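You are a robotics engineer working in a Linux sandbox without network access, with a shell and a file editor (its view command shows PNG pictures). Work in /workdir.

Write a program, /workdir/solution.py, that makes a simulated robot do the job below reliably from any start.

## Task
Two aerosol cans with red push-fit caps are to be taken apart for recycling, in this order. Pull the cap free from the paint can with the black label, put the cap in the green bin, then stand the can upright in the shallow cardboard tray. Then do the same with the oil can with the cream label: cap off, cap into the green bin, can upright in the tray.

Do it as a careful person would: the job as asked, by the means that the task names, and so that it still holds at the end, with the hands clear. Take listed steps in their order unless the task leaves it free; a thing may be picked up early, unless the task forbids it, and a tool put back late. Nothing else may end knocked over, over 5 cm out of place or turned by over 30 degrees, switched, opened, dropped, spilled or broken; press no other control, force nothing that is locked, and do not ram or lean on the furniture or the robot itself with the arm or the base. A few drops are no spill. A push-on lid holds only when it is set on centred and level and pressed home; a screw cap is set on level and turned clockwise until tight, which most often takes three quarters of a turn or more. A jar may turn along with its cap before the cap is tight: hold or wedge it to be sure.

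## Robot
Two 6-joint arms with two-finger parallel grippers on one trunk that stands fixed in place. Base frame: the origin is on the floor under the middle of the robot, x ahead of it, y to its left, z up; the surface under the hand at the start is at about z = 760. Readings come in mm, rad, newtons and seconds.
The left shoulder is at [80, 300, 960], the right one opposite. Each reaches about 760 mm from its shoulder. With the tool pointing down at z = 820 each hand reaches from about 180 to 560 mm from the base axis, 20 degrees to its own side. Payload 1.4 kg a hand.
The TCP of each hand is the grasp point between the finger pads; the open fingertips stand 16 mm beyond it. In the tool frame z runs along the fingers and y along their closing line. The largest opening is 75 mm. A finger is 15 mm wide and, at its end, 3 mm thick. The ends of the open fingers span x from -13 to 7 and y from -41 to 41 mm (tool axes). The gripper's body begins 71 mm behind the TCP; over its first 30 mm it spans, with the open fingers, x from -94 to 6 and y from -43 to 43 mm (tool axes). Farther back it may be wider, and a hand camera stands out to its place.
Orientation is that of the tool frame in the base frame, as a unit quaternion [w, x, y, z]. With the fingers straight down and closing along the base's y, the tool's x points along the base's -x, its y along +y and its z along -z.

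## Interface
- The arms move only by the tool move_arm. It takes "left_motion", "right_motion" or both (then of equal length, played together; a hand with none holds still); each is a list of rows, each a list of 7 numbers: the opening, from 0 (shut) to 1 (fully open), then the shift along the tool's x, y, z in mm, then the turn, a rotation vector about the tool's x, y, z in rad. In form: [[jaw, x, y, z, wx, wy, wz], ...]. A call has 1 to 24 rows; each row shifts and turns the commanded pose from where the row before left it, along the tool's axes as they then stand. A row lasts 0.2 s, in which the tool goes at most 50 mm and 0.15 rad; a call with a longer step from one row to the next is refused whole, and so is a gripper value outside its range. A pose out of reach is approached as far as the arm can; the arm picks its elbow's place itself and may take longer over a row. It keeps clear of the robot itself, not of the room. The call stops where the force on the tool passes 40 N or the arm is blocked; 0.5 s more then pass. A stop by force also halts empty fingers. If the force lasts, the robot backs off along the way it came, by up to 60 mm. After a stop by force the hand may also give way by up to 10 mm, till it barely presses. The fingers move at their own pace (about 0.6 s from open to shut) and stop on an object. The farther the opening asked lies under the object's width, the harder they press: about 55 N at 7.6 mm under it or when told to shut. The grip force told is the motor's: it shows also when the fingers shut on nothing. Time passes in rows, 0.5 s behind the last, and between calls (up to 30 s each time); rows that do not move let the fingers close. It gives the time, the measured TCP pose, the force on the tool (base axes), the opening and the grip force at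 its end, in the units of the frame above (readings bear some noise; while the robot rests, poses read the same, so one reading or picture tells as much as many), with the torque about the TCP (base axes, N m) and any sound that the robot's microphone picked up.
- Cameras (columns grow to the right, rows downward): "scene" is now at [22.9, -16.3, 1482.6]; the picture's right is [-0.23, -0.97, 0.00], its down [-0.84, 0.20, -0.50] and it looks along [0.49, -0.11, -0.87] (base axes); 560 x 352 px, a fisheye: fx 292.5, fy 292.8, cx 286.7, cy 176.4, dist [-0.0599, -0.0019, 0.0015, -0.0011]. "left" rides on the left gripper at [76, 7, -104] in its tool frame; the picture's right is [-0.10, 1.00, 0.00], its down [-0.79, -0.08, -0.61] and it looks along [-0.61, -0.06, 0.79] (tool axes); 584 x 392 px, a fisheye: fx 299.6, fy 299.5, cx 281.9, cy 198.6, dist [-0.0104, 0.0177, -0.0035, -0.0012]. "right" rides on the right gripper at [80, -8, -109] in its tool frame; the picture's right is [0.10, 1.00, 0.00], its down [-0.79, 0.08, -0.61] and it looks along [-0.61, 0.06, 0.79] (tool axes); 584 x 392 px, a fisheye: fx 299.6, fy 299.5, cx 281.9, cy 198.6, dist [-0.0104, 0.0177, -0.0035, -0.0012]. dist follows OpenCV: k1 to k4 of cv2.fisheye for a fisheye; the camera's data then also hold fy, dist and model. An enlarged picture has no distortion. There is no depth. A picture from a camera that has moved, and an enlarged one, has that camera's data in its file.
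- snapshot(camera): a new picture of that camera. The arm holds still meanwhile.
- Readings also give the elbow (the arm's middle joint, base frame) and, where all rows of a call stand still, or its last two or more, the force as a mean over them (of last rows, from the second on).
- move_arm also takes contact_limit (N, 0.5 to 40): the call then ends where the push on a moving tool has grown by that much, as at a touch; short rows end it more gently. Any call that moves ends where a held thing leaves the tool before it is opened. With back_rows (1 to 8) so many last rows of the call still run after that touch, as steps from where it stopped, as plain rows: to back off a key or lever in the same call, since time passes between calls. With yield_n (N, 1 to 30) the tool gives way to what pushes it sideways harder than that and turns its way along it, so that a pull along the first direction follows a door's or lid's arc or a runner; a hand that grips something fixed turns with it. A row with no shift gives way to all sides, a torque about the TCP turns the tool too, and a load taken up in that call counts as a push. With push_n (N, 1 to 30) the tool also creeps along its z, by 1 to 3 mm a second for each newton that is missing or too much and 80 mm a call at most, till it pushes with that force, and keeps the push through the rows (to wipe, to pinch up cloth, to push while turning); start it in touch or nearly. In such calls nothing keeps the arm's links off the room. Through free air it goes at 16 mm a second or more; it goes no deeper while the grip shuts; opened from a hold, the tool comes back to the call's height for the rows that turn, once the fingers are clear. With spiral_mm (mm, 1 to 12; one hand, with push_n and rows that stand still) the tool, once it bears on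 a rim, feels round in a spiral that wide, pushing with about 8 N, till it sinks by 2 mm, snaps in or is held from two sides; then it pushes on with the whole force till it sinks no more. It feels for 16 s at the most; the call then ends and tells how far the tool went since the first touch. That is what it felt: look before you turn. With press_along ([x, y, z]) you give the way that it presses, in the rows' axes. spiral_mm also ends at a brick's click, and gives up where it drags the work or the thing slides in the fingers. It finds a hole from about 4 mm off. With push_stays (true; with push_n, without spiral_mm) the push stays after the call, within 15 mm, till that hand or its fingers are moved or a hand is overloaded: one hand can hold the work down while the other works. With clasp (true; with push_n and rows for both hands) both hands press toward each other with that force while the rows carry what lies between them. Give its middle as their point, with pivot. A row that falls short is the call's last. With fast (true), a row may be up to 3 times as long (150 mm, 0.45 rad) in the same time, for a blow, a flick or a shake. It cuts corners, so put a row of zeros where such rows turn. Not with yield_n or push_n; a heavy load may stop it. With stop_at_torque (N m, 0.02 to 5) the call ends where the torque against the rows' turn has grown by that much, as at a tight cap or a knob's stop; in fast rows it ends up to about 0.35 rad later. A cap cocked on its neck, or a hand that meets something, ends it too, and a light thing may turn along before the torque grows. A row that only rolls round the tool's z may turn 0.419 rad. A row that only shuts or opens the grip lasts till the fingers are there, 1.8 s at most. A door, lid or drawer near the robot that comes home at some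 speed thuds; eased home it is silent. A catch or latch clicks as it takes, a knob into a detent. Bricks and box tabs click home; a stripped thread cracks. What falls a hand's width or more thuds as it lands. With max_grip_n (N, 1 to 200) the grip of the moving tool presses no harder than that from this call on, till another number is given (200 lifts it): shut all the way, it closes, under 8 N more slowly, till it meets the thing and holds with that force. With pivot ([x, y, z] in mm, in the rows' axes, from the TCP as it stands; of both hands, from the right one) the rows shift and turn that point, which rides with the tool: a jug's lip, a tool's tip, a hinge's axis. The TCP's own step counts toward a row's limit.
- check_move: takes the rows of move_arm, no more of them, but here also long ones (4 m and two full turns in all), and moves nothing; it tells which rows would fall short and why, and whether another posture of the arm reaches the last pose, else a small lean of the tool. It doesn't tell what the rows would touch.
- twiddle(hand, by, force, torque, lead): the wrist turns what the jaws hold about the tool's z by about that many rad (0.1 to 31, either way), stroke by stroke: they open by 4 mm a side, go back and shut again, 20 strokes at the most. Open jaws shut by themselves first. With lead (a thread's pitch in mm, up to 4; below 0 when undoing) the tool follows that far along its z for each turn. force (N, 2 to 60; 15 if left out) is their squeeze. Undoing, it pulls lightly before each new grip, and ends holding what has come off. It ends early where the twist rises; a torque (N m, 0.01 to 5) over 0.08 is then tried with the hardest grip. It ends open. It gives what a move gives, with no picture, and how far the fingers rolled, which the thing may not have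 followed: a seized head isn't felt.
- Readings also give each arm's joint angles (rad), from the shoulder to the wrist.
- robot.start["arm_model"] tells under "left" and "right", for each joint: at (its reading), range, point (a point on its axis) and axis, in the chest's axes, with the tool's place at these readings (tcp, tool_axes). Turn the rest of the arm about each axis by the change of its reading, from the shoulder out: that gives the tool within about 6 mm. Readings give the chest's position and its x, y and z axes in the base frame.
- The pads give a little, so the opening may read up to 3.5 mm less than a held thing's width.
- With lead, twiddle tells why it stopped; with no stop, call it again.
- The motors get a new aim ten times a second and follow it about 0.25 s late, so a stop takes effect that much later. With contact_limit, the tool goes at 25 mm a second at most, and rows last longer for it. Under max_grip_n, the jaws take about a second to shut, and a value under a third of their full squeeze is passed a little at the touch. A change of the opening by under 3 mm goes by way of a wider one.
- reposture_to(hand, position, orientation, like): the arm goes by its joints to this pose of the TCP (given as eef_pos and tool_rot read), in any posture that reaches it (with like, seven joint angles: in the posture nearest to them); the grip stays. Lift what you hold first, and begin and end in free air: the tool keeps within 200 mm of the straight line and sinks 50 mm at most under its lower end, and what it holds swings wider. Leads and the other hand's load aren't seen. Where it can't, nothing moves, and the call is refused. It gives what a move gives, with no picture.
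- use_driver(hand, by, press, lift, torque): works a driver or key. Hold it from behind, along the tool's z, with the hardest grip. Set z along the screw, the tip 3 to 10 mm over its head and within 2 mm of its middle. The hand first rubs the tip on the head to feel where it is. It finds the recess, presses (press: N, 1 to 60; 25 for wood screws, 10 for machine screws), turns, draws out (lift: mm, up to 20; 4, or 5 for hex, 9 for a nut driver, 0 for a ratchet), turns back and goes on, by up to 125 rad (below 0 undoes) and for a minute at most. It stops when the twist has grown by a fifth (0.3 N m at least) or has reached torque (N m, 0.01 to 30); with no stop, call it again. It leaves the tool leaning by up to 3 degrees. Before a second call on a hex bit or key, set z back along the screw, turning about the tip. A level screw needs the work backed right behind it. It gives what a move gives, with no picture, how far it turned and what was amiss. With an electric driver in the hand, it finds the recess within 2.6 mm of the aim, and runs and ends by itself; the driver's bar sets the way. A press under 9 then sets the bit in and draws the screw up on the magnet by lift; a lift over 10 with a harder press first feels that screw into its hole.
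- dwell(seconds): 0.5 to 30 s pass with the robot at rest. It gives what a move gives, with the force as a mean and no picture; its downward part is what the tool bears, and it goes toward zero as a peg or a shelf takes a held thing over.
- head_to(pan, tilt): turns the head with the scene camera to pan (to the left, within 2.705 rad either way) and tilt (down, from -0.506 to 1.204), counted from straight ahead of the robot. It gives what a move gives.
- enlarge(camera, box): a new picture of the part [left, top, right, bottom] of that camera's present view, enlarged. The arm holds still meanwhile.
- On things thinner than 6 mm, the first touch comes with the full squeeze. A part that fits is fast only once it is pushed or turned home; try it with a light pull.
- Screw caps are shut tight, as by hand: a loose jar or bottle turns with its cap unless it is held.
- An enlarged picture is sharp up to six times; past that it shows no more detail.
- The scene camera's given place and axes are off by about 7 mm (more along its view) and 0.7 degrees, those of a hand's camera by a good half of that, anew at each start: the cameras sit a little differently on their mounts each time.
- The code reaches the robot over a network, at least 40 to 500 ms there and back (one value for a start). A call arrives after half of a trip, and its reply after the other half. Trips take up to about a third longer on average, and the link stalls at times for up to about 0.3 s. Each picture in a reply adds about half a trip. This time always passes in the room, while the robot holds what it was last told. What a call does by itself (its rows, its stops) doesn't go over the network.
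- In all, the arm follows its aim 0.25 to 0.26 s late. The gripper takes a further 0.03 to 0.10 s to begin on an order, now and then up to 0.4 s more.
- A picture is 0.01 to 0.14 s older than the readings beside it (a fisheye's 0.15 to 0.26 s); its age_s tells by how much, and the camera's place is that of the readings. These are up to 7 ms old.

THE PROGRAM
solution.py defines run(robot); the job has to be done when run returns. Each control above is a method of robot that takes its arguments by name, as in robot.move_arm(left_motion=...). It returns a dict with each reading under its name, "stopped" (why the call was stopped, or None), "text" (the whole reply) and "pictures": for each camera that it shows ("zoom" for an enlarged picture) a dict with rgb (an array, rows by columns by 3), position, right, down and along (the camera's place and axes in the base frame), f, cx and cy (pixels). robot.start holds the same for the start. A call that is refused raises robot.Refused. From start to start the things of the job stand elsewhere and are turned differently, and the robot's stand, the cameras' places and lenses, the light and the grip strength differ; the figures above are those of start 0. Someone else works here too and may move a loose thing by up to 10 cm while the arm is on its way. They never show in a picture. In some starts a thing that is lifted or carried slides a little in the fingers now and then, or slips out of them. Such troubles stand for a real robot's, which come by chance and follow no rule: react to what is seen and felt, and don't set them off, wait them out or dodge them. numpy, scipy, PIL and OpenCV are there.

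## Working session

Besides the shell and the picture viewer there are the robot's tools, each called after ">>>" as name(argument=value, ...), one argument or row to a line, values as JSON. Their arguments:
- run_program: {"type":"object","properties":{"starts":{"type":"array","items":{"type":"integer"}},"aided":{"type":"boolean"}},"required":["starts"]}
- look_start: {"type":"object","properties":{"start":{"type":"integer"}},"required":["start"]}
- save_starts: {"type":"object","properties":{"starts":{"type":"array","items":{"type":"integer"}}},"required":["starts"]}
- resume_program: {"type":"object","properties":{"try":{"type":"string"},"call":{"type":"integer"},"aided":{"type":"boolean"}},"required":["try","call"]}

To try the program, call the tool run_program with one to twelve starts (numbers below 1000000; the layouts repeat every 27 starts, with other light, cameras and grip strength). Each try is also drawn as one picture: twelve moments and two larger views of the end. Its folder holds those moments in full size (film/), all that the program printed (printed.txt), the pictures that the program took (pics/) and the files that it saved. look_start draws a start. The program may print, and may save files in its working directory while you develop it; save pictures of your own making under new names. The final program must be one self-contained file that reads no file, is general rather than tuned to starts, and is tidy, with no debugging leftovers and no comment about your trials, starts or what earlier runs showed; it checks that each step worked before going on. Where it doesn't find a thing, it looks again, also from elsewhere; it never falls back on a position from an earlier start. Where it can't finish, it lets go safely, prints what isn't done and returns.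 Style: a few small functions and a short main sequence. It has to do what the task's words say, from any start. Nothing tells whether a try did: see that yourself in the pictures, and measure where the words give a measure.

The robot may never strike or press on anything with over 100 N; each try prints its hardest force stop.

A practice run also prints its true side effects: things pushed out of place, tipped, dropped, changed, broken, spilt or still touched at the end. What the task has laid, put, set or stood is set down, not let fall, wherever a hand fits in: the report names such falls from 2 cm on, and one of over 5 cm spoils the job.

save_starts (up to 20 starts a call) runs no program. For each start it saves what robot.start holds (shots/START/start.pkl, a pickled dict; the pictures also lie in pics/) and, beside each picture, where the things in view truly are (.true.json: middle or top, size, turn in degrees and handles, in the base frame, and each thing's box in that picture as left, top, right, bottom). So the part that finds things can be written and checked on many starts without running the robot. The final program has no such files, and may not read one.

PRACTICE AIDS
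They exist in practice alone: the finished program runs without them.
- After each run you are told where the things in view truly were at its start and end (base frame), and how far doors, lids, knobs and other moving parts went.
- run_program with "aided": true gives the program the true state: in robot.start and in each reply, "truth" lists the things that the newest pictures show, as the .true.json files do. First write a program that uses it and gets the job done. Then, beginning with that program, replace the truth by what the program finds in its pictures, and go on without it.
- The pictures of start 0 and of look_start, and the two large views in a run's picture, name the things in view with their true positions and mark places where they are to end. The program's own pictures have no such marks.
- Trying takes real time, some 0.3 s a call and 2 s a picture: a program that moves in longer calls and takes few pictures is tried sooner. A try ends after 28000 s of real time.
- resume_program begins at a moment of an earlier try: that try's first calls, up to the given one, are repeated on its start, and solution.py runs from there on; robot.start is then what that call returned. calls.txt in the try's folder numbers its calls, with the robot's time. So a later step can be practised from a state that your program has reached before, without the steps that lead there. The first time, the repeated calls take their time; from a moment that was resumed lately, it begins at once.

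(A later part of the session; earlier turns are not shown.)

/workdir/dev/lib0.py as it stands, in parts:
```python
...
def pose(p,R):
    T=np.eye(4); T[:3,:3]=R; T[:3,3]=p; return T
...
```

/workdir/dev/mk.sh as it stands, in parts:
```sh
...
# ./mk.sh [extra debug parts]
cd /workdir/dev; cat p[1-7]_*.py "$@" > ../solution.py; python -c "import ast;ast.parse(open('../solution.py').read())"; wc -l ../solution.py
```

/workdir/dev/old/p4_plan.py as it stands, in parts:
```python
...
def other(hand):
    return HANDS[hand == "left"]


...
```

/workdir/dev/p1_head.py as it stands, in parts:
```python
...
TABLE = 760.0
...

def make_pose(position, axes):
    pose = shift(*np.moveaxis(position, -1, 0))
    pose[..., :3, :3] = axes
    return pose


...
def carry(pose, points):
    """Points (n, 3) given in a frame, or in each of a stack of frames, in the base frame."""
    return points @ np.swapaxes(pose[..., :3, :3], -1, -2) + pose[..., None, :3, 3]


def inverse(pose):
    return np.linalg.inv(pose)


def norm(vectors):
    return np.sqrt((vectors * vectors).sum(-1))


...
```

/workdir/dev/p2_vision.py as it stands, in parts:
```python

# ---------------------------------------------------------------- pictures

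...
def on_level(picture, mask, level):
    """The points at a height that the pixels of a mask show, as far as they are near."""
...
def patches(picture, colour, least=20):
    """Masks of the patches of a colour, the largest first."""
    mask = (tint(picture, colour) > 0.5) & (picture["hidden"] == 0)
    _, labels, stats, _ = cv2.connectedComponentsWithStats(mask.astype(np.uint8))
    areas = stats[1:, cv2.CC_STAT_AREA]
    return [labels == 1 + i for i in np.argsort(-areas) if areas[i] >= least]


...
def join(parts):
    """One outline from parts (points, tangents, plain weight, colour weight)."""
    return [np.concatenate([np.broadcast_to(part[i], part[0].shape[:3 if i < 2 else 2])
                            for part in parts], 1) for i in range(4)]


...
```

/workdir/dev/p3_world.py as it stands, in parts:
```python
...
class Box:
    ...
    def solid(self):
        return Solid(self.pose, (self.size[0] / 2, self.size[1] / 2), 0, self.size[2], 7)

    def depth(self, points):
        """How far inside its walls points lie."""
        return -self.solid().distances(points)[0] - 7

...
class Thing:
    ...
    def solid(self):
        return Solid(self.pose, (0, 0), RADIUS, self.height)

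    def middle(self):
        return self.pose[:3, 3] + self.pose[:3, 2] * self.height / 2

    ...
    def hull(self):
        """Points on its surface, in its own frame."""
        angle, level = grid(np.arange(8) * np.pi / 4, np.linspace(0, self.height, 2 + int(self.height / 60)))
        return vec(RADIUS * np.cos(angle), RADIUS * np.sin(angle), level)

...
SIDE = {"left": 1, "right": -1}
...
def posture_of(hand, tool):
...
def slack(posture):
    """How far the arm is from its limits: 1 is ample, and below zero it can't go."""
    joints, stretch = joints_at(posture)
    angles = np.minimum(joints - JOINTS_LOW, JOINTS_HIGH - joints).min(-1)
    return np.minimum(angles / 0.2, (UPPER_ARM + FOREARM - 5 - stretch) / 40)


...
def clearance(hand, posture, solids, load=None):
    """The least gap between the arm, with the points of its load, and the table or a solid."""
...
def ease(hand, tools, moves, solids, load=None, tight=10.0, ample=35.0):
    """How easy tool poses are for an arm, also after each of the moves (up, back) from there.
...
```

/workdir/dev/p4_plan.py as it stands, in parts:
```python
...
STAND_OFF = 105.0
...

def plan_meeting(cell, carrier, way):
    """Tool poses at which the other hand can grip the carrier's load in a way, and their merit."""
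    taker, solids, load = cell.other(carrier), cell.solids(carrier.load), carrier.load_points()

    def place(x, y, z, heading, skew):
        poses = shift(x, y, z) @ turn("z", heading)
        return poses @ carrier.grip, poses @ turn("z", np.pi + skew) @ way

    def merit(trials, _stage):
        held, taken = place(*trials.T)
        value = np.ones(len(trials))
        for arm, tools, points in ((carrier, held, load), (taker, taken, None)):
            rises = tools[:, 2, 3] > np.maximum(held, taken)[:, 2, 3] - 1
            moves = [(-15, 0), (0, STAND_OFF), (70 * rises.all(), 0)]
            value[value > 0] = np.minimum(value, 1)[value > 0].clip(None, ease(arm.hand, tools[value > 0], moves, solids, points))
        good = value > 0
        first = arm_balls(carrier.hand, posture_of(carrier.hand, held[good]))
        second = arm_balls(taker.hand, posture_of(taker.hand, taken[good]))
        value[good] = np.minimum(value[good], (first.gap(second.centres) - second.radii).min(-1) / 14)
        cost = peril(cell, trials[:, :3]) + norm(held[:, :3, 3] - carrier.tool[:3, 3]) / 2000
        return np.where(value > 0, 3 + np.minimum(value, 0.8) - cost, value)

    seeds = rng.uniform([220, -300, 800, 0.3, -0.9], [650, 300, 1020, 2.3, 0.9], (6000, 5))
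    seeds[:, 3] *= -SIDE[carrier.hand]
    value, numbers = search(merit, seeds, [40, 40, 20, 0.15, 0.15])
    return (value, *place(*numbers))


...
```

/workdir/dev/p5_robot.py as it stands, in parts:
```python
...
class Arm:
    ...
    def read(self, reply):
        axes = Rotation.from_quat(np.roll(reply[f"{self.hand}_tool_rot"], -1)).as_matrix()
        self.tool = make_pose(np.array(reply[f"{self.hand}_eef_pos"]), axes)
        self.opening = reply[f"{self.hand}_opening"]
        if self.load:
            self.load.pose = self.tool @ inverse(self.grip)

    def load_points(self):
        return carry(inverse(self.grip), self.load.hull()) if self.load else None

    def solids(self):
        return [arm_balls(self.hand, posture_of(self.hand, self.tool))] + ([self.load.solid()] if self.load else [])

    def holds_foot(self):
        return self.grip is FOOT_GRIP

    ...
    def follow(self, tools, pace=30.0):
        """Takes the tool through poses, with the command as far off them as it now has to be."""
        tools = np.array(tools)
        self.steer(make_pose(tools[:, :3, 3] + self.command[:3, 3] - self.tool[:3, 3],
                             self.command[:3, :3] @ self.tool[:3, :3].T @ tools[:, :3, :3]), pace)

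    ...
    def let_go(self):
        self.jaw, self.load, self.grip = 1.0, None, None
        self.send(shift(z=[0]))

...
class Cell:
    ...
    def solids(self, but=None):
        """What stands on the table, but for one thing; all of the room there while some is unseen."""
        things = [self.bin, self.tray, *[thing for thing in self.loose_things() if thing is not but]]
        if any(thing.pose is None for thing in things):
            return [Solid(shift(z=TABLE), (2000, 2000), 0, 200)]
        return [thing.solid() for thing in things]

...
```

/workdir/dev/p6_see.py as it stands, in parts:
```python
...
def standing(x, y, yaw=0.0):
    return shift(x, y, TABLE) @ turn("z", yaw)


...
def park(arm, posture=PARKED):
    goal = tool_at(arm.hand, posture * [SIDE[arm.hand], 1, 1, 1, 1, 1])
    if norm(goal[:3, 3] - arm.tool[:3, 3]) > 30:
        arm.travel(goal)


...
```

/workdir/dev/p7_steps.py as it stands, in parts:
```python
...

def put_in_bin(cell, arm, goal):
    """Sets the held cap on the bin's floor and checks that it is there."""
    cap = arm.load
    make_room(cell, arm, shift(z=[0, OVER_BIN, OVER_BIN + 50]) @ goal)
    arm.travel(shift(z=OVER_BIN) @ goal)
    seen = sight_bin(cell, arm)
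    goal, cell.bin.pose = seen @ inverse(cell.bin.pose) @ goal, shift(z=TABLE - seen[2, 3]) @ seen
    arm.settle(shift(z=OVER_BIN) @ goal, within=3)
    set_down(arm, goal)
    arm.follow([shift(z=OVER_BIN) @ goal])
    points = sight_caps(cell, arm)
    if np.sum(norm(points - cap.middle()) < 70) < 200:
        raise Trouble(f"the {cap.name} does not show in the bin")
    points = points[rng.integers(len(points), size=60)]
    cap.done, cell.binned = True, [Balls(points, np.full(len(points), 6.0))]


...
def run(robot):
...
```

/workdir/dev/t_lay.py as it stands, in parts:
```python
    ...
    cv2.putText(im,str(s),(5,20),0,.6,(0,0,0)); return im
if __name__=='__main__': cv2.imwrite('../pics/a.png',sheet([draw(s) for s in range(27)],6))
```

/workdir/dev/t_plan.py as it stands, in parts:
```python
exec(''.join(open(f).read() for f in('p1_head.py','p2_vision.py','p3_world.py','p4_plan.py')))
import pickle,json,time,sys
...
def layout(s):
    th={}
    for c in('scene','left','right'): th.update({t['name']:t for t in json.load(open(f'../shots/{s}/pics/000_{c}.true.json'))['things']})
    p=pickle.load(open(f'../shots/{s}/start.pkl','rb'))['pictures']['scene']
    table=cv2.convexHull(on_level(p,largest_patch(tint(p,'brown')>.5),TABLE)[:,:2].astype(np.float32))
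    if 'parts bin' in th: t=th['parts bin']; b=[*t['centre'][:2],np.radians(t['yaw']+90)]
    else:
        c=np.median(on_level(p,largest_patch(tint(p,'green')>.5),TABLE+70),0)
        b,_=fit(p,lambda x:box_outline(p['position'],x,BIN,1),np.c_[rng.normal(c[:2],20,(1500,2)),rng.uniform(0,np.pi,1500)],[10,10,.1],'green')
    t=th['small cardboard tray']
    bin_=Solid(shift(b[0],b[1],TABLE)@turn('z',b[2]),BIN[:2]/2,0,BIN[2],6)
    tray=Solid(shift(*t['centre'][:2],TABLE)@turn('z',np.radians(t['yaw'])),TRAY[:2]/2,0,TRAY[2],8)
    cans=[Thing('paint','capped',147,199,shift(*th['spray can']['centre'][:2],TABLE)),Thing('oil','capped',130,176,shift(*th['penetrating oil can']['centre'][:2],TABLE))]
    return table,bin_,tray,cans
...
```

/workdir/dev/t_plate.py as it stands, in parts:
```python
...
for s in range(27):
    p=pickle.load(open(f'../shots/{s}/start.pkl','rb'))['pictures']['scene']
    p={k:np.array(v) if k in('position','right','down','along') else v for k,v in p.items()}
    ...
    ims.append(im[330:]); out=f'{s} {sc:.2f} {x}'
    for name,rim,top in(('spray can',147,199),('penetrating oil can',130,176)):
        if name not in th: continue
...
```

```bash
cd /workdir/dev
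python - <<'E'
s=open('p4_plan.py').read()
a=s.index("        value = np.ones(len(trials))\n        for arm, tools, points"); b=s.index("        good = value > 0\n        first")
s=s[:a]+'''        value = np.minimum(ease(carrier.hand, held, [(-15, 0), parting], solids, load),
                           ease(taker.hand, taken, [(-15, 0), (0, STAND_OFF)], solids))
'''+s[b:]
s=s.replace('''carrier.load_points()

    def place(x, y, z, heading, skew)''','''carrier.load_points()
    parting = (0, STAND_OFF) if carrier.holds_foot() else (70, 0)

    def place(x, y, z, heading, skew)''')
open('p4_plan.py','w').write(s)
E
cat > t_fake.py <<'E'
import glob,sys,time,pickle,json
exec(''.join(open(f).read() for f in sorted(glob.glob('p[1-7]_*.py'))))
np.set_printoptions(precision=2,suppress=True,linewidth=200)
def layout(s):
    th={}
    for c in('scene','left','right'): th.update({t['name']:t for t in json.load(open(f'../shots/{s}/pics/000_{c}.true.json'))['things']})
    d=pickle.load(open(f'../shots/{s}/start.pkl','rb')); p=dict(d['pictures']['scene']); p['position']=np.array(p['position']); p['hidden']=np.zeros(p['rgb'].shape[:2],np.float32)
    return d,p,th
class Fake:
    class Refused(Exception): pass
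    def __init__(s,d):
        s.start=d; s.T={h:make_pose(np.array(d[h+'_eef_pos']),Rotation.from_quat(np.roll(d[h+'_tool_rot'],-1)).as_matrix()) for h in SIDE}; s.o={h:75 for h in SIDE}; s.n=0; s.worst=9
    def reply(s):
        r=dict(stopped=None,text='')
        for h in SIDE: r.update({h+'_eef_pos':s.T[h][:3,3].copy(),h+'_tool_rot':np.roll(Rotation.from_matrix(s.T[h][:3,:3]).as_quat(),1),h+'_opening':s.o[h]})
        return r
    def dwell(s,**k): return s.reply()
    def move_arm(s,**k):
        for h in SIDE:
            rows=k.get(h+'_motion',[]); assert len(rows)<=24
            for r in rows:
                assert norm(np.array(r[1:4]))<=50 and norm(np.array(r[4:]))<=.15,r
                s.T[h]=s.T[h]@make_pose(np.array(r[1:4]),Rotation.from_rotvec(r[4:]).as_matrix()); s.o[h]=75 if r[0] else 65; s.n+=1
                s.worst=min(s.worst,slack(posture_of(h,s.T[h])))
        return s.reply()
def desc(arm,T): c=posture_of(arm.hand,T); return f"{arm.hand[0]}{T[:3,3].round().astype(int)}p{np.degrees(np.arcsin(-T[2,2])):.0f}s{np.degrees(c[4]):.0f}".replace('  ',' ')
def survey(cell):
    for a in cell.arms: park(a)
    if cell.table is None:
        b,t=TH.get('parts bin'),TH['small cardboard tray']
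        tb=on_level(P,patches(P,'brown')[0],TABLE); cell.table=ConvexHull(tb[:,:2]).equations
        find_box(P,cell.bin,on_level(P,patches(P,'green')[0],TABLE+70)); cell.tray.pose=standing(*t['centre'][:2],np.radians(t['yaw']))
        if b: OUT.append(f"binerr {(cell.bin.pose[:2,3]-b['centre'][:2]).round()}")
        for (can,_),n in zip(cell.jobs,('spray can','penetrating oil can')): can.pose=standing(*TH[n]['centre'][:2])
sight=lambda arm,thing,pose,grip,doubt:pose
sight_bin=lambda cell,arm:cell.bin.pose
def sight_caps(cell,arm): return np.vstack([np.repeat(carry(c.pose,c.hull()),20,0) for _,c in cell.jobs if c.pose is not None])
look_round=lambda *a:P
_fb=find_box
def find_box(p,box,pts): return _fb(p,box,pts) if len(pts) else True
def set_down(arm,goal): arm.follow([goal]); arm.let_go()
def wrap(name,f):
    g=globals()[name]
    def h(*a,**k):
        r=g(*a,**k); OUT.append(f(r,*a)); return r
    globals()[name]=h
wrap('pick_up',lambda r,c,t:f"\n  pick {desc(r,r.tool)}")
wrap('plan_meeting',lambda r,c,a,w:f"meet {r[0]:.1f} foot{(r[1]@inverse(a.grip))[:3,3].round()}")
wrap('put_in_bin',lambda r,c,a,g:f"bin {desc(a,g)} gap{clearance(a.hand,posture_of(a.hand,g),[c.bin.solid()]):.0f} sl{slack(posture_of(a.hand,g)):.1f}")
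wrap('relay',lambda r,c,a,t:'RELAY')
wrap('stand',lambda r,a,g,rise:f"stand {desc(a,g)} sl{slack(posture_of(a.hand,g)):.1f} in{min(a.cell.tray.depth(c.middle()) if c.kind=='bare' else 999 for c,_ in a.cell.jobs):.0f}")
_pr=plan_route
def plan_route(cell,arm,goal):
    r=_pr(cell,arm,goal); g=clearance(arm.hand,posture_of(arm.hand,r),[*cell.solids(arm.load),*cell.other(arm).solids()],arm.load_points())
    if g[5:-5].min()<18: OUT.append(f'(gap {g[5:-5].min():.0f})')
    return r
if __name__=='__main__':
  for s in map(int,sys.argv[1:]):
    d,P,TH=layout(s); OUT=[]; f=Fake(d); t0=time.time(); _p=print
    print=lambda t:OUT.append('!'+str(t)[:40]); run(f); print=_p
    print(s,f'{time.time()-t0:.0f}s rows {f.n} worst {f.worst:.2f}',*OUT,flush=True)
E
python t_fake.py 0 7 18
```

```text
0 35s rows 861 worst 0.14 (gap -2) binerr [19. -0.] 
  pick r[ 431 -304 1000]p50s0 meet 3.4 foot[ 369. -310.  875.] bin r[449 54 805]p61s2 gap9 sl2.4 meet 3.4 foot[430. 166. 932.] stand r[ 705 -217 888]p25s1 sl1.9 in66 
  pick l[443 337 977]p50s2 meet 3.6 foot[427. 321. 873.] stand l[400 250 782]p50s39 sl3.7 in-21 RELAY 
  pick l[400 250 848]p45s-45 bin l[444  0 800]p67s20 gap5 sl1.1 meet 3.4 foot[605. -15. 948.] stand l[685 25 871]p15s-39 sl1.0 in66 !Both caps are in the bin and both cans s
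7 54s rows 1241 worst 0.12 binerr [ 0. -8.] 
  pick l[ 680 139 1000]p30s-2 meet 3.5 foot[531. 110. 873.] bin l[354 327 805]p62s28 gap11 sl4.3 meet 3.6 foot[533. 107. 873.] stand l[540 604 888]p45s-0 sl2.0 in66 
  pick l[206 566 977]p50s-11 meet 3.3 foot[491. 123. 872.] stand l[500 100 782]p50s32 sl3.1 in-285 RELAY 
  pick l[500 100 848]p45s40 stand l[500 100 783]p45s40 sl2.9 in-288 RELAY 
  pick l[500 100 848]p45s40 stand l[500 100 783]p45s40 sl2.9 in-286 RELAY 
  pick l[500 100 848]p45s40 stand l[500 100 783]p45s40 sl2.9 in-284 RELAY 
  pick l[500 100 848]p45s40 stand l[500 100 783]p45s40 sl2.9 in-288 RELAY 
  pick l[500 100 848]p45s40 stand l[500 100 783]p45s40 sl2.9 in-291 RELAY 
  pick l[500 100 848]p45s45 stand l[500 100 783]p45s40 sl2.9 in-289 RELAY 
  pick l[500 100 848]p45s40 stand l[500 100 783]p45s40 sl2.9 in-304 RELAY 
  pick l[500 100 848]p45s40 stand l[500 100 783]p45s40 sl2.9 in-301 RELAY 
  pick l[500 100 848]p45s40 bin l[525 134 803]p66s24 gap20 sl0.5 meet 3.5 foot[562.  78. 872.] stand l[617 487 871]p45s-2 sl1.7 in66 !Both caps are in the bin and both cans s
18 262s rows 4352 worst 0.12 binerr [11.  5.] 
  pick l[ 437 -199 1000]p30s14 meet 3.2 foot[406. 175. 997.] bin l[448 30 805]p65s20 gap12 sl1.9 meet 3.5 foot[614.  65. 935.] stand l[640 109 888]p25s-41 sl1.8 in66 
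  pick l[435 201 977]p50s-1 meet 3.6 foot[418. 259. 875.] stand l[400 250 782]p50s39 sl3.7 in66 RELAY 
  pick l[400 250 848]p45s-45 stand l[375 250 783]p45s39 sl2.5 in66 RELAY 
  pick l[375 250 848]p45s39 stand l[375 250 783]p45s39 sl2.5 in66 RELAY 
  pick l[375 250 848]p45s39 stand l[375 250 783]p45s39 sl2.5 in66 RELAY 
  pick l[375 250 848]p45s39 stand l[375 250 783]p45s39 sl2.5 in66 RELAY 
  pick l[375 250 848]p45s39 stand l[375 250 783]p45s39 sl2.5 in66 RELAY 
  pick l[375 250 848]p45s39 stand l[375 250 783]p45s39 sl2.5 in66 RELAY 
  pick l[375 250 848]p45s44 stand l[375 250 783]p45s39 sl2.5 in66 RELAY 
  pick l[375 250 848]p45s39 stand l[375 250 783]p45s39 sl2.5 in66 RELAY 
  pick l[375 250 848]p45s39 stand l[375 250 783]p45s39 sl2.5 in-286 RELAY 
  pick l[375 250 848]p45s39 stand l[375 250 783]p45s39 sl2.5 in-282 RELAY 
  pick l[375 250 848]p45s-44 stand l[375 250 783]p45s39 sl2.5 in-281 RELAY 
  pick l[375 250 848]p45s39 stand l[375 250 783]p45s39 sl2.5 in-279 RELAY 
  pick l[375 250 848]p45s39 stand l[375 250 783]p45s39 sl2.5 in-278 RELAY 
  pick l[375 250 848]p45s39 stand l[375 250 783]p45s39 sl2.5 in-266 RELAY 
  pick l[375 250 848]p45s39 stand l[375 250 783]p45s39 sl2.5 in-261 RELAY 
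  pick l[375 250 848]p45s39 stand l[375 250 783]p45s39 sl2.5 in-256 RELAY 
  pick l[375 250 848]p45s39 stand l[375 250 783]p45s39 sl2.5 in-259 RELAY 
  pick l[375 250 848]p45s-44 stand l[375 250 783]p45s39 sl2.5 in-262 RELAY 
  pick l[375 250 848]p45s39 stand l[375 250 783]p45s39 sl2.5 in-292 RELAY 
  pick l[375 250 848]p45s-44 stand l[375 250 783]p45s39 sl2.5 in-298 RELAY 
  pick l[375 250 848]p45s-28 stand l[375 250 783]p45s39 sl2.5 in-296 RELAY 
  pick l[375 250 848]p45s39 stand l[375 250 783]p45s39 sl2.5 in-281 RELAY 
  pick l[375 250 848]p45s39 stand l[375 250 783]p45s39 sl2.5 in-282 RELAY 
  pick l[375 250 848]p45s39 stand l[375 250 783]p45s39 sl2.5 in-294 RELAY 
  pick l[375 250 848]p45s-44 stand l[375 250 783]p45s39 sl2.5 in-289 RELAY 
  pick l[375 250 848]p45s39 stand l[375 250 783]p45s39 sl2.5 in-287 RELAY 
  pick l[375 250 848]p45s39 stand l[375 250 783]p45s39 sl2.5 in-283 RELAY 
  pick l[375 250 848]p45s39 stand l[375 250 783]p45s39 sl2.5 in-287 RELAY 
  pick l[375 250 848]p45s39 stand l[375 250 783]p45s39 sl2.5 in-298 RELAY 
  pick l[375 250 848]p45s39 stand l[375 250 783]p45s39 sl2.5 in-293 RELAY 
  pick l[375 250 848]p45s39 stand l[375 250 783]p45s39 sl2.5 in-280 RELAY 
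  pick l[375 250 848]p45s39 stand l[375 250 783]p45s39 sl2.5 in-263 RELAY 
  pick l[375 250 848]p45s39 stand l[375 250 783]p45s39 sl2.5 in-260 RELAY 
  pick l[375 250 848]p45s39 stand l[375 250 783]p45s39 sl2.5 in-267 RELAY 
  pick l[375 250 848]p45s39 stand l[375 250 783]p45s39 sl2.5 in-270 RELAY 
  pick l[375 250 848]p45s39 stand l[375 250 783]p45s39 sl2.5 in-270 RELAY 
  pick l[375 250 848]p45s39 stand l[375 250 783]p45s39 sl2.5 in-264 RELAY 
  pick l[375 250 848]p45s-45 stand l[375 250 783]p45s39 sl2.5 in-267 RELAY 
  pick l[375 250 848]p45s39 stand l[375 250 783]p45s39 sl2.5 in-299 RELAY 
  pick l[375 250 848]p45s39 stand l[375 250 783]p45s39 sl2.5 in-291 RELAY 
  pick l[375 250 848]p45s39 stand l[375 250 783]p45s39 sl2.5 in-295 RELAY 
  pick l[375 250 848]p45s39 stand l[375 250 783]p45s39 sl2.5 in-294 RELAY 
  pick l[375 250 848]p45s39 stand l[375 250 783]p45s39 sl2.5 in-301 RELAY 
  pick l[375 250 848]p45s-44 stand l[375 250 783]p45s39 sl2.5 in-302 RELAY 
  pick l[375 250 848]p45s39 stand l[375 250 783]p45s39 sl2.5 in-303 RELAY 
  pick l[375 250 848]p45s39 stand l[375 250 783]p45s39 sl2.5 in-300 RELAY 
  pick l[375 250 848]p45s39 stand l[375 250 783]p45s39 sl2.5 in-297 RELAY 
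  pick l[375 250 848]p45s39 stand l[375 250 783]p45s39 sl2.5 in-294 RELAY 
  pick l[375 250 848]p45s39 stand l[375 250 783]p45s39 sl2.5 in-301 RELAY 
  pick l[375 250 848]p45s39 stand l[375 250 783]p45s39 sl2.5 in-294 RELAY 
  pick l[375 250 848]p45s39 stand l[375 250 783]p45s39 sl2.5 in-291 RELAY 
  pick l[375 250 848]p45s39 stand l[375 250 783]p45s39 sl2.5 in-297 RELAY 
  pick l[375 250 848]p45s39 stand l[375 250 783]p45s39 sl2.5 in-300 RELAY 
  pick l[375 250 848]p45s39 stand l[375 250 783]p45s39 sl2.5 in-301 RELAY 
  pick l[375 250 848]p45s39 stand l[375 250 783]p45s39 sl2.5 in-304 RELAY 
  pick l[375 250 848]p45s39 stand l[375 250 783]p45s39 sl2.5 in-293 RELAY 
  pick l[375 250 848]p45s39 stand l[375 250 783]p45s39 sl2.5 in-296 RELAY 
  pick l[375 250 848]p45s39 stand l[375 250 783]p45s39 sl2.5 in-295 RELAY 
  pick l[375 250 848]p45s39 stand l[375 250 783]p45s39 sl2.5 in-293 RELAY 
  pick l[375 250 848]p45s-45 stand l[375 250 783]p45s39 sl2.5 in-288 RELAY 
  pick l[375 250 848]p45s39 stand l[375 250 783]p45s39 sl2.5 in-294 RELAY 
  pick l[375 250 848]p45s39 stand l[375 250 783]p45s39 sl2.5 in-290 RELAY 
  pick l[375 250 848]p45s39 stand l[375 250 783]p45s39 sl2.5 in-277 RELAY 
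  pick l[375 250 848]p45s39 stand l[375 250 783]p45s39 sl2.5 in-282 RELAY 
  pick l[375 250 848]p45s39 stand l[375 250 783]p45s39 sl2.5 in-278 RELAY 
  pick l[375 250 848]p45s39 stand l[375 250 783]p45s39 sl2.5 in-281 RELAY 
  pick l[375 250 848]p45s39 stand l[375 250 783]p45s39 sl2.5 in-290 RELAY 
  pick l[375 250 848]p45s39 stand l[375 250 783]p45s39 sl2.5 in-292 RELAY !Not done
```

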